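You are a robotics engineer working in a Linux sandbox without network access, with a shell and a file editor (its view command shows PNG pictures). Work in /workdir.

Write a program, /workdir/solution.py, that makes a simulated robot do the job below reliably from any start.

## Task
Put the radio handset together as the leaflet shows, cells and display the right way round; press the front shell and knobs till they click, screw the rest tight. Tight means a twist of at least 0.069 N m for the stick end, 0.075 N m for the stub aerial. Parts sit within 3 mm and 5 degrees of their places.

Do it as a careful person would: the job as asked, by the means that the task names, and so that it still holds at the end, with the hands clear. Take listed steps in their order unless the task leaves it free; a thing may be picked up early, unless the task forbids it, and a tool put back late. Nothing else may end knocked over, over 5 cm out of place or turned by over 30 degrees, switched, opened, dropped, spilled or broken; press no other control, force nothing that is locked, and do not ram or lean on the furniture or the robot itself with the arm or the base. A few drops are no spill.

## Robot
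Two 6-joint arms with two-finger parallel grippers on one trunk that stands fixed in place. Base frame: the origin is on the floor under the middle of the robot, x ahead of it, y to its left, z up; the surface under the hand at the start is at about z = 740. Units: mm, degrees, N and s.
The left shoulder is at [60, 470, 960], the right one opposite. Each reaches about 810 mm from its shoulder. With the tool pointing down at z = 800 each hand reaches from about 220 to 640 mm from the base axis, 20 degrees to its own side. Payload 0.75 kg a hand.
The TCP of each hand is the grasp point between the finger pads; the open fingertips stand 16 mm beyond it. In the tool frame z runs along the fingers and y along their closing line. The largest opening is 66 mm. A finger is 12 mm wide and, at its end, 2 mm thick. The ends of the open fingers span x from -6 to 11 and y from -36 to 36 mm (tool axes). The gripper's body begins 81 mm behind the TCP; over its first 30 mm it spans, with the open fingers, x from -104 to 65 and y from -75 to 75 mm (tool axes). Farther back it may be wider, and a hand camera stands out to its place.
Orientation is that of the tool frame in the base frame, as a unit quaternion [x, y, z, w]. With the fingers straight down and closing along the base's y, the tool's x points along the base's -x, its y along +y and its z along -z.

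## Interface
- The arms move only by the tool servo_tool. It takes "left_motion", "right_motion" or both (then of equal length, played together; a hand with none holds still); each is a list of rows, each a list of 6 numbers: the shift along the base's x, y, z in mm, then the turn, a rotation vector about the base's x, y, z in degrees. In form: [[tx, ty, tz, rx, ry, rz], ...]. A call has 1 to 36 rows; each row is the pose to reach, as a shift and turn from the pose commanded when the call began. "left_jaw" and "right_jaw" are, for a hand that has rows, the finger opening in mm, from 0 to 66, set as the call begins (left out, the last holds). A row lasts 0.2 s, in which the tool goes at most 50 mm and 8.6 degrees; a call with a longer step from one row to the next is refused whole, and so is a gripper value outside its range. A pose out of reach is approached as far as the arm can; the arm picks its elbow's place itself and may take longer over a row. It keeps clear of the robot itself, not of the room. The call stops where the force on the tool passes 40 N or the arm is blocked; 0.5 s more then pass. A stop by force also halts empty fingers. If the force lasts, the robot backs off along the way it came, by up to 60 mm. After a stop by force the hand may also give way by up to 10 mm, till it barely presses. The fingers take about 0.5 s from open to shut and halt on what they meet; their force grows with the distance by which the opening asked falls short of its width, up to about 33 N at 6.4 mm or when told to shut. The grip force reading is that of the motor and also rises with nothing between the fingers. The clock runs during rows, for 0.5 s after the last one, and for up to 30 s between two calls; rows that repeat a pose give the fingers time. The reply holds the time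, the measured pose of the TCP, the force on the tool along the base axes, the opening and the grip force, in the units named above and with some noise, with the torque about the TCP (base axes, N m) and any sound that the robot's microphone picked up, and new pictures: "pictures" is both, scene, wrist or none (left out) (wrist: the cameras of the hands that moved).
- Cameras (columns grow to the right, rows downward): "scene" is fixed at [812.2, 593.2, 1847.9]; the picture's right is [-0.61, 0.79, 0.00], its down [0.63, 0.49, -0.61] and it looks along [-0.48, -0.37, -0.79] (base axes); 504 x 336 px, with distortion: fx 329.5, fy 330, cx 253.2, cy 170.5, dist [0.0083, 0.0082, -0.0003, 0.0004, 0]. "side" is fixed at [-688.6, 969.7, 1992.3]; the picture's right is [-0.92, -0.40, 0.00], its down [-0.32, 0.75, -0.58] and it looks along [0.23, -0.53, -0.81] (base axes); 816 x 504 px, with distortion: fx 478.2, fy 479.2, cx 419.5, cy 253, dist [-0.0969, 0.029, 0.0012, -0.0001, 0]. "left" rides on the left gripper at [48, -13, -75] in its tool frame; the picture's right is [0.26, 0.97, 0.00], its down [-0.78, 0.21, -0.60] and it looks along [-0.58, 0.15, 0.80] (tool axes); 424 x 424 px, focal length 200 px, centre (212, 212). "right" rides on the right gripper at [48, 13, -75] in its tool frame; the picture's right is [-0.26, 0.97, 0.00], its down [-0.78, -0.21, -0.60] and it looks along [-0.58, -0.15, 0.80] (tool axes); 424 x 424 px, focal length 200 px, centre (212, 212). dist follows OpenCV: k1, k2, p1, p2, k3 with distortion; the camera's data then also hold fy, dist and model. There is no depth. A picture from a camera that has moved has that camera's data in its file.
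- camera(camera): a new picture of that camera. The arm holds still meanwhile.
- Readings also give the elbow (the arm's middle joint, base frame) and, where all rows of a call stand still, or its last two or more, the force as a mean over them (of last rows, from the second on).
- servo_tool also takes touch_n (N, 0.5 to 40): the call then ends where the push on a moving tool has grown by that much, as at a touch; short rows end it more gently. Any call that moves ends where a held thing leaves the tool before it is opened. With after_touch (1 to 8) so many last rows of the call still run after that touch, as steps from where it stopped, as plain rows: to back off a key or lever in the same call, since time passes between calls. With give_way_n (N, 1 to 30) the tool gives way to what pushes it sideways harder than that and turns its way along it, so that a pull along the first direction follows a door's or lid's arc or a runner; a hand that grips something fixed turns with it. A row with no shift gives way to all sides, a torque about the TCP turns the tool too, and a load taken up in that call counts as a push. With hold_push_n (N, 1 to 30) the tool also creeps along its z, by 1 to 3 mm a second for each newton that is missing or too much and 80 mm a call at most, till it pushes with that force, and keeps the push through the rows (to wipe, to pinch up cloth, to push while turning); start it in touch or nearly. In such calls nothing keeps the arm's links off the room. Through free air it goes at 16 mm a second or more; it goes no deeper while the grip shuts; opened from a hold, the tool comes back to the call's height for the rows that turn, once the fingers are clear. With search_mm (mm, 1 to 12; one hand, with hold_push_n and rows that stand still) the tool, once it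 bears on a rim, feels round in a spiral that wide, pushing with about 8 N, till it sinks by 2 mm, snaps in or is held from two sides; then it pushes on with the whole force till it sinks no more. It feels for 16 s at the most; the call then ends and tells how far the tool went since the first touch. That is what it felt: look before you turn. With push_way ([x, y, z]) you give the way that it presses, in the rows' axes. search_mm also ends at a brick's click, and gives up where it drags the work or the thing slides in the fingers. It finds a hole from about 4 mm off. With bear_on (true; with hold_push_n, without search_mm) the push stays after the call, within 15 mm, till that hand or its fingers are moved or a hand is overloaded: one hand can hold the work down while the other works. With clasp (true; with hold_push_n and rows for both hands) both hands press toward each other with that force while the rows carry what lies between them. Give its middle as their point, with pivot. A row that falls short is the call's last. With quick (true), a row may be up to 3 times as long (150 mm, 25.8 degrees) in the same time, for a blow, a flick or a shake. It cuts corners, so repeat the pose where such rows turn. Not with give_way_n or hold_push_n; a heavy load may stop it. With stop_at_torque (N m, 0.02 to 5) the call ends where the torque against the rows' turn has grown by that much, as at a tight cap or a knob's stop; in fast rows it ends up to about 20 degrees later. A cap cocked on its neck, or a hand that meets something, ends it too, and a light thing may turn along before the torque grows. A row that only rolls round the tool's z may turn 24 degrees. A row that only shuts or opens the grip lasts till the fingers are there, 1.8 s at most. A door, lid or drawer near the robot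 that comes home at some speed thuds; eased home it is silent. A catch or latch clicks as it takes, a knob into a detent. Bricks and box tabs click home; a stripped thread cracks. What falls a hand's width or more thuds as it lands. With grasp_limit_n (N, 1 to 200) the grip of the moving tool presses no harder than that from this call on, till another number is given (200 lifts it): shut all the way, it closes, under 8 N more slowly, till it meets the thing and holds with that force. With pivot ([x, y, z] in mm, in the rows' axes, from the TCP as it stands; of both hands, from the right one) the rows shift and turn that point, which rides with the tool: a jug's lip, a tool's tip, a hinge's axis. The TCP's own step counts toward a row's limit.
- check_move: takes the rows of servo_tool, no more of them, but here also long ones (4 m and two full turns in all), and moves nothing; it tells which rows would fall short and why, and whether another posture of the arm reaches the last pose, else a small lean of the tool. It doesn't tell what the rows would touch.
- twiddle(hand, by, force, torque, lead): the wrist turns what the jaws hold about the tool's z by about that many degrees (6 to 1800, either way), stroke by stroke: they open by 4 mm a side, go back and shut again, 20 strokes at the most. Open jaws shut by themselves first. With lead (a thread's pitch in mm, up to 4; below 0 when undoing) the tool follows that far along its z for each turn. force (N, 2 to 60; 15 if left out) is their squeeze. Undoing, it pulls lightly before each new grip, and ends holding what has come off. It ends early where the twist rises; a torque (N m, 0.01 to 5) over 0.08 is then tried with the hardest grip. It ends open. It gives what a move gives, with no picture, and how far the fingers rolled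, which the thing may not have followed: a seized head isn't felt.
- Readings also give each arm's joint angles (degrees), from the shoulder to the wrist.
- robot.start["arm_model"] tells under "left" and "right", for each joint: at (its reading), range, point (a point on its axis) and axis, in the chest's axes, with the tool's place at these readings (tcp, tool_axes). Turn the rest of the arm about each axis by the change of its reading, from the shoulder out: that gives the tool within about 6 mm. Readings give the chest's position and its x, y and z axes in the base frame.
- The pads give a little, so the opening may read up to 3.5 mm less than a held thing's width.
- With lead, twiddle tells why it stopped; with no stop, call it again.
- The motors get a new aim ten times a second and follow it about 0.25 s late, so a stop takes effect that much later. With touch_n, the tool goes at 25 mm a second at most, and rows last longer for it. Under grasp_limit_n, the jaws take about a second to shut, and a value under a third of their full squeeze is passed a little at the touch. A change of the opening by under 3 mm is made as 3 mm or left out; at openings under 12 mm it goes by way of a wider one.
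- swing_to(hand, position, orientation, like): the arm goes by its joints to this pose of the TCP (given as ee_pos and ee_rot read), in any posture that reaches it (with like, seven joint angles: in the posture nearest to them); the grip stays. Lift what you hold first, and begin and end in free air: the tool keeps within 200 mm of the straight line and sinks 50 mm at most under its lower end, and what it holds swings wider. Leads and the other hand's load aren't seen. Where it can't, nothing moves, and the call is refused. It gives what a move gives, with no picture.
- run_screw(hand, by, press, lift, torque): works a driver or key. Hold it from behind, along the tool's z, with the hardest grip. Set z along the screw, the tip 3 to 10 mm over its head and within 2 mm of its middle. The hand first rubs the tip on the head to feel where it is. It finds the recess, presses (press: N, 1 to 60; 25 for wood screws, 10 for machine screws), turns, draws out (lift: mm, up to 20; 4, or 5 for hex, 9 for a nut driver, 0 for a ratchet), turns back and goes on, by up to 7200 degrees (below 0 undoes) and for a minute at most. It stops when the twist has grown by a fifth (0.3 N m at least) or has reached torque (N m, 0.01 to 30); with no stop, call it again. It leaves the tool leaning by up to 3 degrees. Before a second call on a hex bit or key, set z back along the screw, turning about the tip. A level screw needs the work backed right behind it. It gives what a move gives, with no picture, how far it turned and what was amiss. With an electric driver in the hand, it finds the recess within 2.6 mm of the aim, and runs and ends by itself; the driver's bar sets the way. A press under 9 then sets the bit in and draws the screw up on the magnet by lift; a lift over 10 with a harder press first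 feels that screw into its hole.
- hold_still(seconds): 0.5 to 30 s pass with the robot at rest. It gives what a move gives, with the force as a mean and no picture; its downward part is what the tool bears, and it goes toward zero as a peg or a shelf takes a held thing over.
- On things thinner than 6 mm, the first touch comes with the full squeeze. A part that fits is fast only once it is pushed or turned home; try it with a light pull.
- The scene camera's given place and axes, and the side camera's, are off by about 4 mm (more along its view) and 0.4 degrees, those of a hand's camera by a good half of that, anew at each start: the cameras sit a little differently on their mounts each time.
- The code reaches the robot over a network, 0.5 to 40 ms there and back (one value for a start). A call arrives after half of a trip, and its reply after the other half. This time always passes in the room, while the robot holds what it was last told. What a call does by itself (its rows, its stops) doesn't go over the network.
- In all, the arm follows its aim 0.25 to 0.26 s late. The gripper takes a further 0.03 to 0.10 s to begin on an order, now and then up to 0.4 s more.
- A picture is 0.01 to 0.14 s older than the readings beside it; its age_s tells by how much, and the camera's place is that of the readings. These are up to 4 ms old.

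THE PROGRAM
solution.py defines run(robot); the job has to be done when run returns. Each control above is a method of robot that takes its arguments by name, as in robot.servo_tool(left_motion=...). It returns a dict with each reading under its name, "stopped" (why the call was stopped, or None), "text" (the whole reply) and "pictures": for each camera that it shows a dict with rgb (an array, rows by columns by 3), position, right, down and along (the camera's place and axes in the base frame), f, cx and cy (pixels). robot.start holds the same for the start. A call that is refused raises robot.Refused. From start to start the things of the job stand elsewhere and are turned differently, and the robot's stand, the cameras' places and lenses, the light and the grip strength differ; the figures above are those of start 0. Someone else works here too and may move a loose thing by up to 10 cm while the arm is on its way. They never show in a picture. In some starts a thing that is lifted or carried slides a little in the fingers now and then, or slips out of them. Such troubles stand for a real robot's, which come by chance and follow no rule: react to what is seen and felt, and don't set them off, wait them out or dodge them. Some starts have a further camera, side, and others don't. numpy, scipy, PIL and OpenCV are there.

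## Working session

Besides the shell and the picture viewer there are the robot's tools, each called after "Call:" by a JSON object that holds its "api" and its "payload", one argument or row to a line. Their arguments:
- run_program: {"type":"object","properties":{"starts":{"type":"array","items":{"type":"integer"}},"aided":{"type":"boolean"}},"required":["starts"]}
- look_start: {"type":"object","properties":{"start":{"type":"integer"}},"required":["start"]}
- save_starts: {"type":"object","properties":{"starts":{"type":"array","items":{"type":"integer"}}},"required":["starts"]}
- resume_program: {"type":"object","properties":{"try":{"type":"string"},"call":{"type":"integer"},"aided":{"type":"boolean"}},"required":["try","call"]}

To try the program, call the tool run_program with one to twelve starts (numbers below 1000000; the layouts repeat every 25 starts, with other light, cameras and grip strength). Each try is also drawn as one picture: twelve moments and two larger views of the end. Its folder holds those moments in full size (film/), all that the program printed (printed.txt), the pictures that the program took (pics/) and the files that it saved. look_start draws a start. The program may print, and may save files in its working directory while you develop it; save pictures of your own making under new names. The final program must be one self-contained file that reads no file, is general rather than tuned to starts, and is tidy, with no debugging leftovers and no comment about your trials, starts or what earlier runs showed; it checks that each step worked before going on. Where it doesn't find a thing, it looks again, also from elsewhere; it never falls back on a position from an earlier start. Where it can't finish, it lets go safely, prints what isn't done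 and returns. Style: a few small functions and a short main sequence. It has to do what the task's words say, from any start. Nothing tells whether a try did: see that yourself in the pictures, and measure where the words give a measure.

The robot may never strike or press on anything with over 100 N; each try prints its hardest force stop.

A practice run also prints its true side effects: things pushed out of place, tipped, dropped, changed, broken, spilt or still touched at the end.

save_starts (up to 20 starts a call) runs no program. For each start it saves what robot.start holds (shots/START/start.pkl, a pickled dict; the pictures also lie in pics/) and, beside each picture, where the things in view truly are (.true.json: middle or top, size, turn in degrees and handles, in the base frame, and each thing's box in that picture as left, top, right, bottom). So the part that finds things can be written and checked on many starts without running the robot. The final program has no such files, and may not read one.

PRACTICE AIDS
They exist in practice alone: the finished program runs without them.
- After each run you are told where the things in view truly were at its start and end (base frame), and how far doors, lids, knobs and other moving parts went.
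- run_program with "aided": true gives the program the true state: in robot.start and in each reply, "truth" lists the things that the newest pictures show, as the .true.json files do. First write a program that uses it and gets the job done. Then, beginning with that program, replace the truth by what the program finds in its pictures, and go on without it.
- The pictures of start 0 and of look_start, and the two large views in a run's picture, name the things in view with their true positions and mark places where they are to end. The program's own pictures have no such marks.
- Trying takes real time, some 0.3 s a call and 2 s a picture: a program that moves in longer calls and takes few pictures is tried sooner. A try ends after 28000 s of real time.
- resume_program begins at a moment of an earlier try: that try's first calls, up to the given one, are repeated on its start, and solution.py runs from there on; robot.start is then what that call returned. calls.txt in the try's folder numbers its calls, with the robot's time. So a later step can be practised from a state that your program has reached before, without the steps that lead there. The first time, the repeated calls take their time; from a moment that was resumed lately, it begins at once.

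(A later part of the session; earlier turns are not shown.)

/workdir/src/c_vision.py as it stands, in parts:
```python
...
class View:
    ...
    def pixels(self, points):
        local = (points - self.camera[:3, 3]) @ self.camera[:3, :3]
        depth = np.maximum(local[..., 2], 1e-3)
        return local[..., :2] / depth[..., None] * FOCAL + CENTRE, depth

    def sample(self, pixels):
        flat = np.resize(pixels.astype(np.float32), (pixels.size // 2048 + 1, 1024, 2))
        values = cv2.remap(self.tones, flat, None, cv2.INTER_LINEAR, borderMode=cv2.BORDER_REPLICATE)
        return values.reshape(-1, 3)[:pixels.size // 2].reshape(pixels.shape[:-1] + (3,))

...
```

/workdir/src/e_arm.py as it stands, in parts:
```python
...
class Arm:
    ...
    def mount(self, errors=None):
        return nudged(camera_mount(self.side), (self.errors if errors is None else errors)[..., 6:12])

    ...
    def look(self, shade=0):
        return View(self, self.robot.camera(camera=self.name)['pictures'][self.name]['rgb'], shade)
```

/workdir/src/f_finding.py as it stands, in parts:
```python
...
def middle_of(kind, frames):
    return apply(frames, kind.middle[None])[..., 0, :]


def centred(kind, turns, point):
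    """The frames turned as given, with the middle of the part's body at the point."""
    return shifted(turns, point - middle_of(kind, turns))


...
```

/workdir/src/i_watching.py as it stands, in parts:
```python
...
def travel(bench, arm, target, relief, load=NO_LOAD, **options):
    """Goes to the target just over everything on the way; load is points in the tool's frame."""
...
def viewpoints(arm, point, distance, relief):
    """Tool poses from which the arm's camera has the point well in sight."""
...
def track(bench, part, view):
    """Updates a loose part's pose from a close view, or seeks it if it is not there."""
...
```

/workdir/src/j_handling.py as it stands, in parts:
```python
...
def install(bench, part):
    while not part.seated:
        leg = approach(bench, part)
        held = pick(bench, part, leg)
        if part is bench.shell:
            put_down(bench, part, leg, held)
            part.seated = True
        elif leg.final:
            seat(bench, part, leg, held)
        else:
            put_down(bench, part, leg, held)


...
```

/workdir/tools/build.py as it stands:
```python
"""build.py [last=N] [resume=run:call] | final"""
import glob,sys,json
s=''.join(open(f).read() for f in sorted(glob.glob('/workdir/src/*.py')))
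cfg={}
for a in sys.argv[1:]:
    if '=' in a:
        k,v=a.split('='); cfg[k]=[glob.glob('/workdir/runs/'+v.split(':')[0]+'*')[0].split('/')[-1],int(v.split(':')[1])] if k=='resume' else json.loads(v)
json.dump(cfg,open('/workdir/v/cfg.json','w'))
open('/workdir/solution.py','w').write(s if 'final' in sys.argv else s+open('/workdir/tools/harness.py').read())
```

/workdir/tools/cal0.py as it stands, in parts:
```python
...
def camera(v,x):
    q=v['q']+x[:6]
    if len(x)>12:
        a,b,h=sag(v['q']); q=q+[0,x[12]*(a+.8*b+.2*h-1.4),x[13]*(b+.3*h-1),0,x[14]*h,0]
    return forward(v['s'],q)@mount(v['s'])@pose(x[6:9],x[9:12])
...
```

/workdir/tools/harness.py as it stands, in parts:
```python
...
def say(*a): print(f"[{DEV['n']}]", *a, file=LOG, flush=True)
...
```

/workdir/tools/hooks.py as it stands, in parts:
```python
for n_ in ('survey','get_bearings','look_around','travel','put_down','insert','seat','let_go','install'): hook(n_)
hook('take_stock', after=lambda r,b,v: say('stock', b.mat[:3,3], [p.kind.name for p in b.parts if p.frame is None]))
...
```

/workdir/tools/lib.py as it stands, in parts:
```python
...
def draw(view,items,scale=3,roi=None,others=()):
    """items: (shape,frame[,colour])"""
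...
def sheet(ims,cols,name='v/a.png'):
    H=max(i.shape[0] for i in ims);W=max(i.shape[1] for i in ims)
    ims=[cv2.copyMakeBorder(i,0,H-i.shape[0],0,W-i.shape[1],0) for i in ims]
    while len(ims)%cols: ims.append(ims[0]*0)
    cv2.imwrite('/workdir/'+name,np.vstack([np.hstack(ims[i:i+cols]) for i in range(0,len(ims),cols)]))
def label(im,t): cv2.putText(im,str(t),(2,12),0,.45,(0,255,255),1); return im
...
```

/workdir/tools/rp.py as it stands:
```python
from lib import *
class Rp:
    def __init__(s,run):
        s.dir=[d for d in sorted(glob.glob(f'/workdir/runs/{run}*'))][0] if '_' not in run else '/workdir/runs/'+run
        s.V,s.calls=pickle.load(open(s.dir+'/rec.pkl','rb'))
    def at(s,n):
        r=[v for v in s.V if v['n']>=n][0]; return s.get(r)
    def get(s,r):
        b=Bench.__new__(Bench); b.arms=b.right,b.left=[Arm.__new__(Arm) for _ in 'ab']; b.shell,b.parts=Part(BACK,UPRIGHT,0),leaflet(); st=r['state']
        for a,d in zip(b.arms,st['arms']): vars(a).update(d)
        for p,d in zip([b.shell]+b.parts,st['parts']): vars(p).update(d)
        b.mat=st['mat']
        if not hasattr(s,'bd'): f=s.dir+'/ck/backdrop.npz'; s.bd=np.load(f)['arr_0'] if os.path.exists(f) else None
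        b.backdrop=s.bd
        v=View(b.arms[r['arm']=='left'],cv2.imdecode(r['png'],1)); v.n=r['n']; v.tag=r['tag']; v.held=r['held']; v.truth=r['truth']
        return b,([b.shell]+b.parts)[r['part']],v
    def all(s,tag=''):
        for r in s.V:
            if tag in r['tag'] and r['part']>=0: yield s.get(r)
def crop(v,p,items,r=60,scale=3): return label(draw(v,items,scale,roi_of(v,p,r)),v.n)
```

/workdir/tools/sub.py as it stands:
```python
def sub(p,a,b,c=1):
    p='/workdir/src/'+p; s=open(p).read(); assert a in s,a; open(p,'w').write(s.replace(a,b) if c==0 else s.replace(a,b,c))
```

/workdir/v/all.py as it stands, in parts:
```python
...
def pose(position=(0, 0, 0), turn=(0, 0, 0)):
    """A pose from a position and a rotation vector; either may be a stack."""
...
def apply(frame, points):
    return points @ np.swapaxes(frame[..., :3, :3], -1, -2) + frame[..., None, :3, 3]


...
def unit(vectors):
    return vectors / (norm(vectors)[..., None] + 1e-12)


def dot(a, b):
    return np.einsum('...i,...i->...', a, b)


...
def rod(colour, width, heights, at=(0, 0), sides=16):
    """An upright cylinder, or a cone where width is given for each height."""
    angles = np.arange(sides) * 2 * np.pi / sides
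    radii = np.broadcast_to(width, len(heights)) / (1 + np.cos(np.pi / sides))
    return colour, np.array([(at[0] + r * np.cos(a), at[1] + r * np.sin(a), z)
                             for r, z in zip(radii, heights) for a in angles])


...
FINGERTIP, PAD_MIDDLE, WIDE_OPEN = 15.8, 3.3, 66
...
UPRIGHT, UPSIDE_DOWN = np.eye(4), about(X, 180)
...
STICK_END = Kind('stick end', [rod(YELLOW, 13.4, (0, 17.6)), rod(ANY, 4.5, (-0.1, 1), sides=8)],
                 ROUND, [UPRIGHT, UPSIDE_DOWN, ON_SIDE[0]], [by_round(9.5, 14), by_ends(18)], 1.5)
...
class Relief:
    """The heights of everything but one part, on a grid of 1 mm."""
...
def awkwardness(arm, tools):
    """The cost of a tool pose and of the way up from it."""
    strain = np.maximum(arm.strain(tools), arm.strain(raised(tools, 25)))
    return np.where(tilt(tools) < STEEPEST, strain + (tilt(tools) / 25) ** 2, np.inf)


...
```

```bash
cd /workdir && python tools/build.py resume=024:556 && ls runs/024_start0/ck && tail -20 runs/024_start0/log.txt && tail -3 runs/024_start0/calls.txt | cut -c1-300
```

```text
437.pkl
470.pkl
487.pkl
513.pkl
528.pkl
556.pkl
backdrop.npz
[537]     move ['pick'] [ 1.  -0.5  2.4 -0.3 -0.3 -0.1] F [-1.0, 0.7, -1.1] w 14.4
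[539]   in hand moved [ 0.6 -0.2  0.3  0.1  0.3 -0. ]
[539]   handset moved [-0.3 -0.4 -0.1 -0.3  0.2 -0.3]
[540]     move ['insert'] [ 0.9  0.7  0.6  0.1 -0.2 -0.3] F [0.3, 1.1, 1.9] w 14.4
[541]     move ['insert'] [ 0.1 -1.2 -0.1  0.  -0.   0.2] F [1.3, 0.1, 1.4] w 14.4
[542]     move ['insert'] [ 1.8 -0.3 -0.  -0.2 -0.1  0.2] F [-3.6, -1.5, -0.1] w 14.4
[543]     move ['insert'] [ 1.4  0.7  1.   0.1 -0.1 -0.2] F [3.8, 0.8, -1.5] w 14.4
[544]     move ['insert'] [ 0.6  0.7  0.6  0.1 -0.  -0.2] F [3.0, 1.6, -1.4] w 14.4
[545]     move ['insert'] [ 0.3 -0.2  0.8 -0.1 -0.2 -0.1] F [3.2, 0.9, -1.7] w 14.4
[546]     move ['insert'] [-0.7 -0.7 -0.5  0.   0.1 -0. ] F [-0.2, 0.4, 0.3] w 14.4
[547]     move ['seat'] [ 0.1  0.7  0.9 -0.   0.  -0.1] F [-2.8, -1.1, 2.4] w 14.4
[548]   press 5.0 got [-0.1  1.1  0.5  0.1 -0.  -0.1] [1.3, -0.2, 7.6] []
[549]   press 10.0 got [-0.3  1.1 -0.   0.2 -0.1 -0.2] [1.7, -0.1, 15.4] []
[550]    SOUND heard snap
[550]   press 15.0 got [-0.9  0.4 -1.1  0.2 -0.  -0.2] [5.4, 0.4, 17.5] ['heard: snap']
[553]     move ['let_go'] [ 1.  -0.1  0.1 -0.1 -0.4  0.1] F [-0.9, -0.2, -3.3] w 26.4
[554]     move ['let_go'] [ 0.6  0.1  0.5  0.1 -0.4 -0. ] F [-0.8, 0.2, -2.7] w 26.4
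[555]     move ['seat'] [ 0.7  1.2 -0.2  0.  -0.3 -0.2] F [-0.6, 0.3, -3.4] w 66.0
[556]   handset moved [ 0.  -0.1  0.3 -0.  -0.1  0.2]
[556] == part 16 stick end real 184s cpu 5s
554 977.2 s servo_tool
555 978.6 s servo_tool
556 978.6 s camera
```

```bash
cd /workdir && cat tools/lib.py | head -100; grep -v "move \[" runs/025_start0/log.txt | head -30
```

```text
import os; os.environ['OPENBLAS_NUM_THREADS']='1'
import glob,pickle,sys,time
exec(compile(''.join(open(f).read() for f in sorted(glob.glob('/workdir/src/*.py'))),'/workdir/v/all.py','exec'))
open('/workdir/v/all.py','w').write(''.join(open(f).read() for f in sorted(glob.glob('/workdir/src/*.py'))))
np.set_printoptions(linewidth=220,suppress=True,precision=2)
def draw(view,items,scale=3,roi=None,others=()):
    """items: (shape,frame[,colour])"""
    im=view.rgb[...,::-1]; x0,y0,x1,y1=roi if roi is not None else (0,0,424,424)
    M=np.array([[scale,0,(-x0+.5)*scale-.5],[0,scale,(-y0+.5)*scale-.5]])
    im=cv2.warpAffine(np.ascontiguousarray(im),M,(int((x1-x0)*scale),int((y1-y0)*scale)),flags=cv2.INTER_CUBIC)
    for it in items:
        which,index,border,origin,lever,tangent,middle=outline(view,it[0],it[1][None],others) if it[0] is not FINGER else fo(view,it[1])
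        for u in view.pixels(origin+lever)[0]@M[:,:2].T+M[:,2]:
            if abs(u).max()<1e4: cv2.circle(im,tuple((u*16).astype(int)),10,it[2] if len(it)>2 else (255,255,0),-1,cv2.LINE_AA,4)
    return im
def fo(view,f):
    p=apply(f,FINGER.points); return 0,0,0,p,p*0,0,0
def roi_of(view,p,r):
    u,d=view.pixels(np.array(p,float)); return (u[0]-r,u[1]-r,u[0]+r,u[1]+r)
def sheet(ims,cols,name='v/a.png'):
    H=max(i.shape[0] for i in ims);W=max(i.shape[1] for i in ims)
    ims=[cv2.copyMakeBorder(i,0,H-i.shape[0],0,W-i.shape[1],0) for i in ims]
    while len(ims)%cols: ims.append(ims[0]*0)
    cv2.imwrite('/workdir/'+name,np.vstack([np.hstack(ims[i:i+cols]) for i in range(0,len(ims),cols)]))
def label(im,t): cv2.putText(im,str(t),(2,12),0,.45,(0,255,255),1); return im
class Stub:
    def __init__(s,start): s.start=start
def load(path,tags=None):
    L=pickle.load(open('/workdir/runs/'+path+'/log.pkl','rb')); T=None
    if isinstance(L,tuple): L,T=L
    first=[r for r in L if 'left_ee_pos' in r][0]
    arms=[Arm(Stub(first),h) for h in('right','left')]; V=[]
    for i,r in enumerate(L):
        if r.get('pictures') and 'hand' in r and 'left_ee_pos' in r and r['hand'] in r['pictures']:
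            a=arms[r['hand']=='left']; a.read(r); v=View(a,r['pictures'][r['hand']]['rgb']); v.tag=r.get('tag',''); v.i=i; v.truth=r.get('truth'); V.append(v)
    if T is None:
        T=[]
        for r in L:
            for t in r.get('truth') or []:
                if 'centre' in t and not any(u['name']==t['name'] and norm(np.subtract(u['centre'],t['centre']))<5 for u in T): T.append(t)
    return arms,V,T
def setup(arms,V):
    S=[v for v in V if v.tag=='survey']
    for a in arms: balance_white(a,S)
    for v in S: v.develop()
    mat=find_mat(S); mat=pose((np.round((mat[0,3]-10)/50)*50+10,np.round((mat[1,3]-30)/50)*50+30,754))
    for a in arms:
        calibrate(a,[v for v in S if v.arm is a],mat,(70,50,35,24,16,10,6,4,3,2,2,2))
        if len(V)>len(S): calibrate(a,[v for v in V if v.arm is a and v.tag in('survey','back') and not v.develop()],mat,(3,2,2,2))
    for v in V: v.develop()
    return mat
def section(B,frame,axis,span,us,zs,s=12,shape=None,gain=1,gamma=.8):
    """edges running along axis (0:x,1:y) over span; picture of (other axis, z)"""
    U=np.arange(*us,2/s); Zs=np.arange(zs[1],zs[0],-2/s); acc=0;ws=0
    G=np.dstack(np.meshgrid(U,Zs))
    for v in B:
        t=cv2.GaussianBlur(tones(v.rgb),(0,0),.4); gx=cv2.Sobel(t,-1,1,0)/8; gy=cv2.Sobel(t,-1,0,1)/8; a=0;m=0;ls=np.linspace(*span,7)
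        for l in ls:
            P=np.zeros(G.shape[:2]+(3,)); P[...,axis]=l; P[...,1-axis]=G[...,0]; P[...,2]=G[...,1]
            Pw=apply(frame,P.reshape(-1,3)).reshape(P.shape); u,d=v.pixels(Pw); n=unit(v.pixels(Pw+frame[:3,axis])[0]-u)[...,::-1]*(1,-1); u=u.astype(np.float32)
            a=a+(cv2.remap(gx,u,None,1)*n[...,:1]+cv2.remap(gy,u,None,1)*n[...,1:])/7
            m=m+cv2.resize(v.shows(Pw[::10,::10],margin=2).astype(np.float32),P.shape[1::-1])/7
        w=(m>.99)*np.minimum(1,100/d)**3; acc=acc+np.tanh(norm(a)*6)*w; ws=ws+w
    e=acc/(ws+.3); im=(np.clip(e/np.percentile(e,99.8)*gain,0,1)**1.6*255).astype(np.uint8); im=cv2.applyColorMap(cv2.resize(im,None,fx=2,fy=2),cv2.COLORMAP_INFERNO)
    for u in range(int(np.ceil(us[0]/5)*5),int(us[1]),5): x=int((u-us[0])*s); cv2.line(im,(x,0),(x,6),(255,255,0)); cv2.putText(im,str(u),(x-8,18),0,.38,(255,255,0),1)
    for z in range(int(np.ceil(zs[0]/5)*5),int(zs[1]),5): y=int((zs[1]-z)*s); cv2.putText(im,str(z),(0,y+4),0,.38,(255,255,0),1); im[y,::6]=(255,255,0)
    return im
def cal23():
    arms,V,T=load('012_start23'); mat,E=pickle.load(open('/workdir/v/cal23.pkl','rb'))
    for a,e in zip(arms,E): a.errors=e; balance_white(a,[v for v in V if v.tag=='survey'])
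    for v in V: v.develop()
    return arms,V,T,mat

def calibrated(name):
    arms,V,T=load(name); f='/workdir/runs/'+name+'/cal.pkl'
    if os.path.exists(f):
        mat,E=pickle.load(open(f,'rb'))
        for a,(e,w) in zip(arms,E): a.errors,a.white_balance=e,w
        for v in V: v.develop()
    else: mat=setup(arms,V); pickle.dump((mat,[(a.errors,a.white_balance) for a in arms]),open(f,'wb'))
    return arms,V,T,mat
ALL=[f'011_start{s}' for s in range(100,112)]
def more23(arms):
    L=pickle.load(open('/workdir/runs/008_start23/log.pkl','rb')); L=L[0] if isinstance(L,tuple) else L; V=[]
    for r in L:
        for h,p in (r.get('pictures') or {}).items():
            if h in('left','right') and 'left_ee_pos' in r:
                a=arms[h=='left']; a.read(r); v=View(a,p['rgb']); v.tag=r.get('tag',''); V.append(v)
    return V
def ortho(v,frame,xs,ys,z,s=5):
    G=np.dstack(np.meshgrid(np.arange(xs[0],xs[1],1/s),np.arange(ys[1],ys[0],-1/s))); P=apply(frame,np.dstack([G,G[...,:1]*0+z]).reshape(-1,3)).reshape(G.shape[:2]+(3,))
    im=cv2.remap(np.ascontiguousarray(v.rgb[...,::-1]),v.pixels(P)[0].astype(np.float32),None,cv2.INTER_CUBIC)
    for x in range(int(np.ceil(xs[0]/10)*10),int(xs[1]),10): u=int((x-xs[0])*s); im[::10,u]=(255,0,255); cv2.putText(im,str(x),(u-8,10),0,.35,(255,0,255))
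    for y in range(int(np.ceil(ys[0]/10)*10),int(ys[1]),10): u=int((ys[1]-y)*s); im[u,::10]=(255,0,255); cv2.putText(im,str(y),(0,u+4),0,.35,(255,0,255))
    return im
[556] == part 16 stick end real 139s cpu 1s
[556]  plan right cost 14.7 final False w 14.0 open 24.0 tilt 30/41 from [ 364.5 -167.1  761.1] tilt 90 to [396.6 157.1 756.2] tilt 19
[558]   track [ 364.3 -167.4  760.8] tilt 90 moved [-0.2 -0.3 -0.3  0.1 -0.4  0.6] q 0.72 truth err [-2.4  0.1 -0.2] tilt 90
[577]   track [396.9 159.4 753.9] tilt 0 moved [-1.5 -2.8 -0.2  0.1 -0.1  0.2] q 0.73 truth err [-2.1 -0.6 -0.4] tilt 180
[577] == part 16 stick end real 168s cpu 2s
[577]  plan left cost 0.3 final True w 14.0 open 24.0 tilt 0/0 from [396.9 159.4 753.9] tilt 0 to [458.5 501.7 786.6] tilt 0
[580]    STOP stopped in row 8 (left hand): the force on the tool passed its limit at 46 N (the readings are from after the stop); the commanded pose is now the mea
[580] MISHAP install/approach/travel stopped in row 8 (left hand): the force on the tool passed its limit at 46 N (the readings are from after the stop); the commanded pose is now the measured one
[580] Traceback (most recent call last):
  File "solution.py", line 1501, in run
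    try: _run(Rec(robot))
         ~~~~^^^^^^^^^^^^
  File "solution.py", line 1420, in run
    install(bench, part)
    ~~~~~~~^^^^^^^^^^^^^
  File "solution.py", line 1462, in g
    r = f(*a, **k)
  File "solution.py", line 1403, in install
    leg = approach(bench, part)
  File "solution.py", line 1462, in g
    r = f(*a, **k)
  File "solution.py", line 1280, in approach
    travel(bench, leg.arm, hover_pose(leg.arm, part.frame @ leg.grip, relief), relief, opening=WIDE_OPEN)
    ~~~~~~^^^^^^^^^^^^^^^^^^^^^^^^^^^^^^^^^^^^^^^^^^^^^^^^^^^^^^^^^^^^^^^^^^^^^^^^^^^^^^^^^^^^^^^^^^^^^^^
  File "solution.py", line 1462, in g
    r = f(*a, **k)
  File "solution.py", line 1146, in travel
    arm.follow(np.vstack([arm.line(arm.tool, ends[0], 20), np.linspace(across[0], across[-1], count)[1:],
    ~~~~~~~~~~^^^^^^^^^^^^^^^^^^^^^^^^^^^^^^^^^^^^^^^^^^^^^^^^^^^^^^^^^^^^^^^^^^^^^^^^^^^^^^^^^^^^^^^^^^^
                          arm.line(ends[1], target, 20)]), learn=0, **options)
```

```bash
cd /workdir/tools && cat > t10.py <<'E'
from rp import *
r=Rp('025'); ims=[]
for n in (558,577):
    b,p,v=r.at(n); print(v.n,v.tag); ims.append(crop(v,middle_of(p.kind,p.frame),[],r=40,scale=6))
    ims.append(label(draw(v,[],480/424),n))
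sheet(ims,2)
E
python t10.py
```

```text
558 install/approach
577 install/put_down
```

View /workdir/v/a.png

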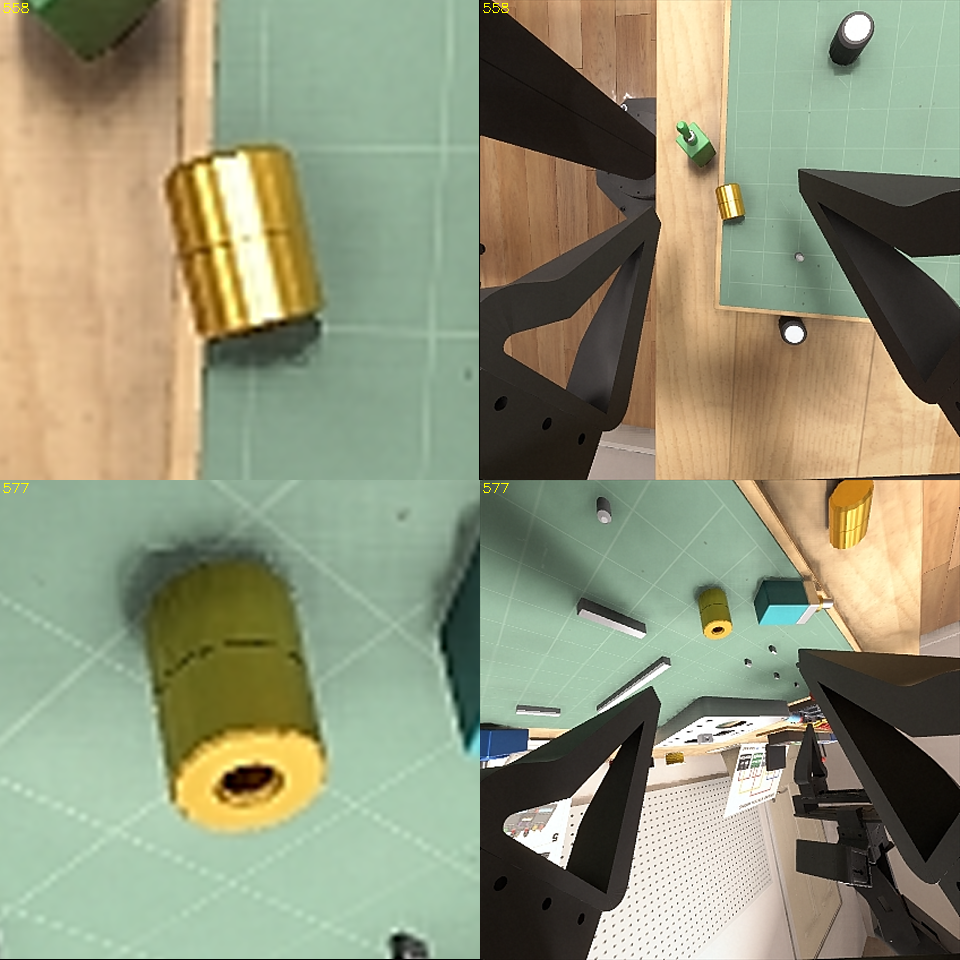

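```bash
cd /workdir/tools && cat >> ../src/i_watching.py <<'E'
def check_hole(bench, part):
    """Looks at one end of a stick end, and turns its pose over if the hole is not where it was taken to be."""
    relief, middle = Relief(bench), middle_of(part.kind, part.frame)
    choices = [(abs(dot(unit((tool @ arm.mount())[:3, 3] - middle), part.frame[:3, 2])) - awkwardness(arm, tool) / 20,
                arm, tool) for arm in bench.arms for tool in viewpoints(arm, middle, 140, relief)]
    _, arm, tool = max(choices, key=lambda choice: choice[0])
    travel(bench, arm, tool, relief, opening=WIDE_OPEN)
    view = arm.look()
    track(bench, part, view)
    sees_top = dot(view.camera[:3, 3] - middle, part.frame[:3, 2]) > 0
    face = part.frame @ pose(Z * part.kind.size[2] * sees_top)
    inner, outer = (view.sample(view.pixels(apply(face, rod(ANY, width, [0])[1]))[0])[:, 0] for width in (3, 10))
    say('hole', arm.name, 'cos', dot(unit(view.camera[:3, 3] - middle), part.frame[:3, 2]), 'contrast %.2f'%(np.median(outer) - inner.min()), sees_top)
    if (np.median(outer) - inner.min() > 0.2) == sees_top:
        part.frame = centred(part.kind, part.frame @ UPSIDE_DOWN, middle_of(part.kind, part.frame))


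E
python - <<'E'
from sub import sub
sub('j_handling.py',"""    while not part.seated:
        leg""","""    while not part.seated:
        if part.kind is STICK_END:
            check_hole(bench, part)
        leg""")
E
tail -c 2200 ../src/i_watching.py | head -20 | cat -A | tail -12 | cut -c1-80
sed -i "s/'put_down','insert'/'put_down','check_hole','insert'/" hooks.py
cd .. && python tools/build.py resume=024:556
```

```text
        point = middle_of(part.kind, set_down(part.kind, part.frame, bench.mat))
        views = look_around(bench, point, 240, 5)$
        votes = Votes(views, point - 140, point + 140)$
        for frame, good in find(part.kind, 1, votes, bench.mat, bench.things(par
            if good > SEEN:$
                part.frame = frame$
                return$
    take_stock(bench, survey(bench))$
    if part.frame is None:$
        raise Mishap('not found')$
$
$
```

Call:
{"api": "resume_program", "payload": {
  "try": "024_start0",
  "call": 556,
  "aided": true
}}

```text
start 0: the program ran to its end; ended at 1655 s after 233 calls; force stops 0; side effects: none; picture: runs/026_start0/film.png
truly, at the start (base frame, mm): handset cell middle [412.0, 392.0, 763.0], turned -80.0 degrees; handset cell middle [348.0, 268.0, 759.0], turned -20.0 degrees; radio module middle [419.0, -297.0, 749.0], turned 97.0 degrees; display unit middle [376.0, -15.0, 767.0], turned -57.0 degrees; toggle switch middle [335.0, 56.0, 764.0], turned 92.0 degrees; toggle switch middle [337.0, 131.0, 747.0], turned -147.0 degrees; toggle switch middle [347.0, -144.0, 764.0], turned 133.0 degrees; toggle switch middle [522.0, -153.0, 778.0], turned 70.0 degrees; potentiometer middle [386.0, 170.0, 774.0], turned 128.0 degrees; stick gimbal middle [654.0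, -93.0, 779.0], turned 172.0 degrees; potentiometer middle [543.0, -83.0, 774.0], turned -120.0 degrees; stick gimbal middle [676.0, 103.0, 775.0], turned 45.0 degrees; trim knob middle [425.0, -95.0, 761.0], turned -6.0 degrees; stick end middle [369.0, -176.0, 761.0], turned -165.0 degrees; trim knob middle [411.0, -255.0, 747.0], turned -178.0 degrees; stick end middle [340.0, 179.0, 747.0], turned 165.0 degrees
truly, at the end (base frame, mm): handset cell middle [524.0, 600.0, 753.0], turned 81.0 degrees; handset cell middle [509.0, 508.0, 753.0], turned 81.0 degrees; radio module middle [450.0, 565.0, 753.0], turned -99.0 degrees; display unit middle [486.0, 559.0, 757.0], turned 81.0 degrees; toggle switch middle [407.0, 497.0, 768.0], turned 81.0 degrees; toggle switch middle [411.0, 521.0, 768.0], turned -9.0 degrees; toggle switch middle [427.0, 620.0, 768.0], turned -9.0 degrees; toggle switch middle [431.0, 643.0, 768.0], turned 171.0 degrees; potentiometer middle [422.0, 592.0, 764.0], turned -9.0 degrees; stick gimbal middle [456.0, 512.0, 769.0], turned 81.0 degrees; potentiometer middle [415.0, 548.0, 764.0], turned -99.0 degrees; stick gimbal middle [473.0, 614.0, 769.0], turned 171.0 degrees; trim knob middle [415.0, 548.0, 783.0], turned 25.0 degrees; stick end middle [456.0, 512.0, 796.0], turned -113.0 degrees; trim knob middle [422.0, 592.0, 783.0], turned -151.0 degrees; stick end middle [451.0, 609.0, 784.0], turned -91.0 degrees
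seek 578 stick end
seek 645 stick end
seek 680 stick end
calls 789 real 762s cpu 13s
```

```bash
cd /workdir && grep -v "move \[" runs/026_start0/log.txt | cut -c1-420; ls runs/026_start0
```

```text
[558]   track [ 364.8 -169.2  760.7] tilt 90 moved [ 0.4 -2.1 -0.4 -0.1  0.5  1.1] q 0.86 truth err [-1.8  0.4 -0.3] tilt 90
[558] hole right cos 0.8304155168691207 contrast 1.07 True
[558] == part 16 stick end real 171s cpu 1s
[558]  plan right cost 14.7 final False w 14.0 open 24.0 tilt 30/41 from [ 369.7 -186.1  760.7] tilt 90 to [396.6 157.1 756.2] tilt 19
[560]   track [ 369.6 -186.   760.8] tilt 90 moved [-0.   0.1  0.1  0.  -0.1 -1.1] q 0.86 truth err [-1.6  0.5 -0.2] tilt 90
[575]   track [396.7 157.7 754. ] tilt 0 moved [-2.2 -3.  -0.1 -0.1  0.1  0.2] q 0.73 truth err [-2.2 -0.3 -0.3] tilt 0
[578] SEEK
[588]   track [341.7 187.2 747.2] tilt 90 moved [-55.1  29.5  -6.8  85.6 -27.9  -0. ] q 0.79 truth err [-1.  -0.2  0.2] tilt 90
[588] hole left cos -0.0717938103714869 contrast 0.04 False
[588] == part 16 stick end real 213s cpu 3s
[588]  plan left cost 21.3 final False w 18.0 open 28.0 tilt 0/0 from [336.2 170.4 747.2] tilt 90 to [545.6 344.  760.8] tilt 90
[590]   track [336.6 170.7 746.7] tilt 90 moved [ 0.4  0.2 -0.5  0.2  0.3  2.8] q 0.64 truth err [-1.1  0.1 -0.3] tilt 90
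[604]   track [549.3 342.5 760.9] tilt 90 moved [-0.3 -0.4  0.1 -0.4 -0.2  0.1] q 0.85 truth err [-2.3  0.  -0.1] tilt 90
[606]   track [552.6 345.  760.5] tilt 90 moved [ 3.3  2.6 -0.3 -0.4 -0.3  0.6] q 0.85 truth err [ 1.1  2.5 -0.5] tilt 90
[606] hole left cos 0.8740172730452814 contrast 0.99 True
[606] == part 16 stick end real 239s cpu 4s
[606]  plan left cost 14.9 final False w 14.0 open 24.0 tilt 25/46 from [537.5 336.  760.5] tilt 90 to [400.4 181.  756.2] tilt 19
[608]   track [534.3 333.5 760.7] tilt 90 moved [-3.2 -2.4  0.2 -0.4 -0.2 -0.6] q 0.62 truth err [-2.1 -0.  -0.3] tilt 90
[608]  plan left cost 20.0 final False w 14.0 open 24.0 tilt 0/0 from [534.3 333.5 760.7] tilt 90 to [525.6 364.  760.8] tilt 90
[610]   track [535.  333.6 760.7] tilt 90 moved [0.7 0.  0.  0.2 0.  0.2] q 0.86 truth err [-1.5  0.  -0.3] tilt 90
[625]   track [527.8 364.  760.7] tilt 90 moved [ 0.6 -0.2 -0.   0.   0.1  0.7] q 0.84 truth err [-2.7 -1.4 -0.3] tilt 90
[627]   track [531.9 367.2 760.6] tilt 90 moved [ 4.   3.2 -0.1 -0.1 -0.1 -1.5] q 0.81 truth err [ 1.2  1.9 -0.4] tilt 90
[627] hole left cos 0.8778638201005545 contrast 0.08 True
[627] == part 16 stick end real 273s cpu 6s
[627]  plan left cost 14.7 final False w 14.0 open 24.0 tilt 30/41 from [531.9 367.2 760.6] tilt 90 to [480.4 241.  756.2] tilt 19
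[629]   track [528.8 364.7 760.7] tilt 90 moved [-3.1 -2.4  0.1  0.2  0.   0.9] q 0.60 truth err [-1.8 -0.6 -0.3] tilt 90
[643]   track [479.6 240.2 753.8] tilt 0 moved [ 1.5  0.6 -0.3  0.  -0.  -0.1] q 0.85 truth err [-4.4 -2.8 -0.4] tilt 0
[645] SEEK
[655]   track [397.4 159.4 755.6] tilt 5 moved [-82.2 -80.8   1.8   4.2  -3.5  -0.2] q 0.62 truth err [-2.2  0.7  1.4] tilt 0
[655] hole left cos 0.9904566525844309 contrast 0.11 True
[655] == part 16 stick end real 310s cpu 8s
[655]  plan left cost 0.3 final True w 14.0 open 24.0 tilt 5/0 from [397.4 159.4 755.6] tilt 5 to [458.5 501.7 786.6] tilt 0
[657]   track [396.5 158.  754.1] tilt 0 moved [-0.8 -1.3 -1.5 -4.2  3.6 -0.1] q 0.83 truth err [-2.4  0.  -0.2] tilt 0
[665]   in hand moved [ 0.4  0.4  0.8 -0.   4.3 -0. ]
[665]   handset moved [-0.3  0.5 -0.4  0.3 -0.1  0. ]
[668]   press 4.0 got [-0.4 -0.7  3.2  0.1  0.1 -0.3] [3.3, -1.7, 7.3] []
[670] twiddle [  0.7   1.3  10.   -0.7   0.8 -18.2] [ -0.1   0.3  -2.2  -0.6   3.7 -17.5] 22.2 ['fingers rolled: 920.0', 'strokes: 6']
[672]    STOP the twist at the wrist rose to the torque asked for
[672] twiddle [ 1.2  1.2 12.9  0.6  3.2  9.5] [-0.   0.1 -0.8 -0.   1.3 27.9] 41.4 ['fingers rolled: 513.0', 'strokes: 5', 'stopped: the twist at the wrist rose to the torque asked for']
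[678]   handset moved [ 1.  -0.7  0.3 -0.2 -0.1 -0.7]
[680] SEEK
[690]   track [480.7 243.2 775.6] tilt 158 moved [140.4  56.1  28.8  95.3 -23.1 -31.4] q 0.00 truth err [-5.4  2.7  4.5] tilt 0
[690] hole left cos -0.23797005967961982 contrast 0.00 False
[690] == part 17 stick end real 467s cpu 9s
[690]  plan left cost 1.1 final True w 14.0 open 24.0 tilt 22/0 from [476.5 248.2 759.2] tilt 22 to [459.7 605.4 786.2] tilt 0
[692]   track [482.  243.7 754. ] tilt 0 moved [  5.5  -4.6  -5.2 -16.7 -13.8  -0.1] q 0.77 truth err [-2.   0.6 -0.2] tilt 0
[692]  plan left cost 0.3 final True w 14.0 open 24.0 tilt 0/0 from [482.  243.7 754. ] tilt 0 to [459.7 605.4 786.2] tilt 0
[694]   track [482.9 242.6 754.1] tilt 0 moved [ 0.9 -1.   0.1 -0.1 -0.1  0.2] q 0.77 truth err [-1.1 -0.4 -0.2] tilt 0
[713]   in hand moved [ 1.   0.3  0.3 -0.  -1.2 -0. ]
[713]   handset moved [ 0.6  0.8  0.1  0.2  0.1 -0.2]
[722]   press 4.0 got [-6.4 -2.5 -2.6  0.2  0.9  0.1] [0.4, 1.0, 1.0] []
[724]    STOP the grip shut on nothing
[724] twiddle [-4.7 -1.5  1.8  2.4  0.9 91.1] [-0.2  0.6 -2.1  0.5  3.2 90.4] 0.0 ['fingers rolled: 450.0', 'strokes: 4', 'stopped: the grip shut on nothing']
[726]    STOP the jaws are shut, and hold nothing
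[726] twiddle [-4.5 -1.5  1.8  2.3  0.9 91.1] [ 0.  -0.   0.   0.  -0.1  0. ] 0.0 ['fingers rolled: 0.0', 'strokes: 0', 'stopped: the jaws are shut, and hold nothing']
[732]   handset moved [ 7.   6.3  0.2  0.1 -0.3 -4.4]
[732] == part 18 aerial real 549s cpu 10s
[732]  plan right cost 21.8 final False w 11.0 open 21.0 tilt 5/5 from [ 543.  -210.2  754. ] tilt 0 to [378.   39.6 754. ] tilt 0
[734]   track [ 542.7 -210.3  754. ] tilt 0 moved [-0.3 -0.1  0.1  0.2  0.1  0.3] q 0.89 
[747]   track [376.2  37.2 754. ] tilt 0 moved [-0.6 -1.   0.   0.1 -0.1 -0.4] q 0.89 
[747] == part 18 aerial real 567s cpu 11s
[747]  plan left cost 0.3 final True w 15.0 open 25.0 tilt 0/1 from [376.2  37.2 754. ] tilt 0 to [389.2 568.2 767.1] tilt 1
[750]   track [375.8  37.2 753.8] tilt 0 moved [-0.4  0.  -0.2 -0.3  0.2 -0.4] q 0.83 
[770]   in hand moved [ 1.1  0.1 -0.2  0.1 -0.2 -0. ]
[770]   handset moved [-0.1  0.3  0.2 -0.2 -0.   0.1]
[779]   press 4.0 got [-1.5  2.7  8.5  1.  -0.8  0.2] [2.2, 4.7, 11.6] []
[781] twiddle [  -7.9   -0.3    7.9   -1.2    1.2 -157.8] [   0.4    0.3   -0.3   -0.6    2.5 -157.2] 42.8 ['fingers rolled: 880.0', 'strokes: 6']
[783]    STOP the twist at the wrist rose to the torque asked for
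[783] twiddle [ -7.3   2.7   8.1   0.1   1.6 -46.5] [ -0.6   0.1  -0.3   0.3   0.1 110.5] 23.6 ['fingers rolled: 663.0', 'strokes: 6', 'stopped: the twist at the wrist rose to the torque asked for']
[789]   handset moved [-4.2 -0.1 -0.1  0.4 -0.1 -3.8]
calls.txt
ck
film
film.png
log.txt
pics
printed.txt
rec.pkl
solution.py
```

View /workdir/runs/026_start0/film.png

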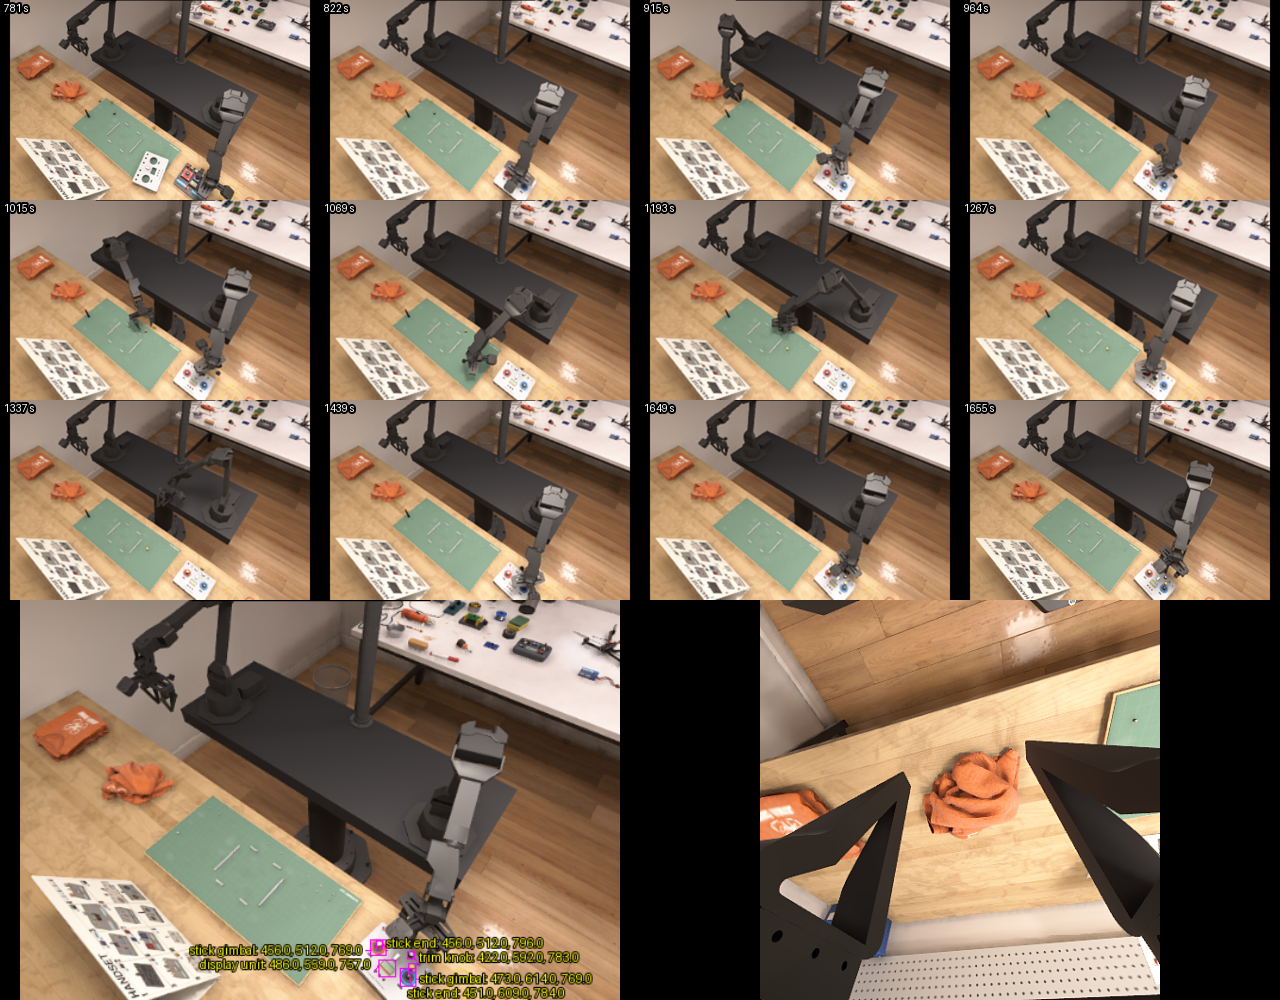

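```bash
cd /workdir && awk -F'[][]' '$2>=663 && $2<=678 || $2>=705 && $2<=732 || $2>=768' runs/026_start0/log.txt | cut -c1-130 | grep -v twiddle; cd tools && cat > t10.py <<'E'
from rp import *
r=Rp('026'); ims=[]
for n in (578,645,680):
    b,p,v=r.at(n); print(v.n,v.tag); ims.append(crop(v,middle_of(p.kind,p.frame),[(p.kind.shape,p.frame)],r=50,scale=3))
for n in (665,669,671,673,678,713,723,725,732,770,780,782,789):
    b,p,v=r.at(n); ims.append(crop(v,(b.shell.frame@p.seat)[:3,3]+10*Z,[],r=75,scale=2))
sheet(ims,4)
E
python t10.py
```

```text
[663]     move ['pick'] [ 0.1 -0.9  0.  -0.2 -0.  -0.1] F [3.6, -2.9, -2.1] w 13.0
[665]   in hand moved [ 0.4  0.4  0.8 -0.   4.3 -0. ]
[665]   handset moved [-0.3  0.5 -0.4  0.3 -0.1  0. ]
[666]     move ['insert'] [-0.2 -0.5 -1.   0.1  0.  -0.1] F [-5.0, -1.8, -0.1] w 13.0
[667]     move ['insert'] [-0.1 -0.1  0.8  0.1  0.1 -0.2] F [-0.3, -0.8, 6.3] w 13.0
[668]   press 4.0 got [-0.4 -0.7  3.2  0.1  0.1 -0.3] [3.3, -1.7, 7.3] []
[672]    STOP the twist at the wrist rose to the torque asked for
[675]     move ['let_go'] [ 4.6 -0.3  9.   0.3 -1.3  0.1] F [-0.5, 0.4, -1.9] w 24.4
[676]     move ['let_go'] [ 6.1  0.2  8.7  0.1 -1.2 -0.1] F [-0.3, 1.1, -2.9] w 24.4
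[677]     move ['seat'] [ 4.5  0.5  7.2  0.1 -1.1  0.5] F [-0.5, 0.6, -2.3] w 66.0
[678]   handset moved [ 1.  -0.7  0.3 -0.2 -0.1 -0.7]
[705]     move ['pick'] [0.5 0.2 2.9 0.5 0.6 0.1] F [3.2, -2.1, -1.2] w 24.4
[706]     move ['pick'] [0.9 0.3 3.  0.4 0.6 0.2] F [3.2, -1.5, -1.1] w 24.4
[707]     move ['pick'] [-1.3 -2.   1.3  0.4  0.5 -0.3] F [4.7, -1.3, -1.8] w 24.4
[708]     move ['pick'] [-0.5  0.4  1.2  0.3  0.4  0.1] F [5.1, -3.0, -2.3] w 24.4
[710]     move ['pick'] [ 2.9 -1.6  7.4  0.6  0.8 -0.1] F [0.0, -0.4, -2.8] w 12.8
[711]     move ['pick'] [-0.3  0.6 -1.   0.4  0.4 -0. ] F [5.1, -2.8, -1.3] w 12.8
[713]   in hand moved [ 1.   0.3  0.3 -0.  -1.2 -0. ]
[713]   handset moved [ 0.6  0.8  0.1  0.2  0.1 -0.2]
[714]     move ['insert'] [ 1.2  1.4  7.4  1.4 -0.3  0.4] F [-4.3, -1.4, -0.7] w 12.8
[715]     move ['insert'] [-1.2 -4.1 -1.3  0.3 -1.3  0.4] F [0.8, -0.1, 1.5] w 12.8
[716]     move ['insert'] [ 0.4  1.6  4.9  1.   0.2 -1. ] F [-4.2, -1.4, -0.5] w 12.8
[717]     move ['insert'] [-1.6 -3.9 -3.   0.  -0.8 -0.2] F [1.4, 0.7, 1.5] w 12.8
[718]     move ['insert'] [ 0.2  0.7  3.6  0.8  0.  -0.6] F [-4.3, -0.4, 0.6] w 12.8
[719]     move ['insert'] [ 9.2  1.   4.   0.8 -2.5 -0.1] F [-2.0, -0.9, 1.5] w 12.8
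[720]     move ['insert'] [-9.1 -5.4 -4.2 -0.7  1.4  0.2] F [-0.9, -0.2, 0.9] w 12.8
[721]     move ['insert'] [ 4.7  2.7  0.9  1.  -1.3 -0.5] F [-4.6, -2.8, 2.4] w 12.8
[722]   press 4.0 got [-6.4 -2.5 -2.6  0.2  0.9  0.1] [0.4, 1.0, 1.0] []
[724]    STOP the grip shut on nothing
[726]    STOP the jaws are shut, and hold nothing
[729]     move ['let_go'] [ 8.1 -3.5 12.2  0.6 -1.9 -0.9] F [-0.3, -0.6, -2.3] w 24.0
[730]     move ['let_go'] [ 6.9  2.4 11.9  0.6 -1.5  0.1] F [0.1, 0.6, -2.3] w 24.0
[731]     move ['seat'] [ 6.8  1.5  9.   0.5 -1.5 -0.1] F [-0.5, 0.7, -1.7] w 66.0
[732]   handset moved [ 7.   6.3  0.2  0.1 -0.3 -4.4]
[732] == part 18 aerial real 549s cpu 10s
[732]  plan right cost 21.8 final False w 11.0 open 21.0 tilt 5/5 from [ 543.  -210.2  754. ] tilt 0 to [378.   39.6 754. ] tilt 0
[768]     move ['pick'] [ 7.   6.2  1.  -1.8  3.2 -0.1] F [3.1, -4.3, -1.8] w 13.2
[770]   in hand moved [ 1.1  0.1 -0.2  0.1 -0.2 -0. ]
[770]   handset moved [-0.1  0.3  0.2 -0.2 -0.   0.1]
[771]     move ['insert'] [ 2.1  8.2  5.9  2.5 -1.3  1.3] F [-2.3, -1.5, 0.1] w 13.2
[772]     move ['insert'] [ 4.   0.2  4.6  0.1 -1.7  0.4] F [-3.0, -1.0, 0.2] w 13.2
[773]     move ['insert'] [ 5.4 -5.4  2.9  2.1 -0.9 -4.5] F [-2.1, -0.5, -0.1] w 13.2
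[774]     move ['insert'] [ 2.5 -0.5  2.3 -0.1 -1.   4. ] F [-3.0, -1.1, 0.8] w 13.2
[775]     move ['insert'] [ 0.2  6.   2.   1.7 -0.2 -2.3] F [-2.3, -0.6, 0.1] w 13.2
[776]     move ['insert'] [  5.2 -11.2   1.4   0.1  -0.6   1.7] F [-3.9, -0.4, 0.6] w 13.2
[777]     move ['insert'] [ 1.   4.5  1.6  1.5 -0.2 -1.9] F [-2.0, 0.0, 0.4] w 13.2
[778]     move ['insert'] [-1.4  3.1  4.8  0.7 -1.  -0.2] F [-3.2, 2.9, 19.9] w 13.2
[779]   press 4.0 got [-1.5  2.7  8.5  1.  -0.8  0.2] [2.2, 4.7, 11.6] []
[783]    STOP the twist at the wrist rose to the torque asked for
[786]     move ['let_go'] [13.4  3.6 13.5  1.1 -3.6  0.5] F [-0.4, 0.2, -4.0] w 23.6
[787]     move ['let_go'] [13.5  4.7 15.1  1.1 -3.6  0.1] F [-0.5, 0.7, -2.7] w 23.6
[788]     move ['seat'] [ 9.8  8.8 13.   0.9 -3.1  0.9] F [-0.1, 0.5, -3.5] w 66.0
[789]   handset moved [-4.2 -0.1 -0.1  0.4 -0.1 -3.8]
578 install/check_hole
645 install/check_hole
680 install/check_hole
```

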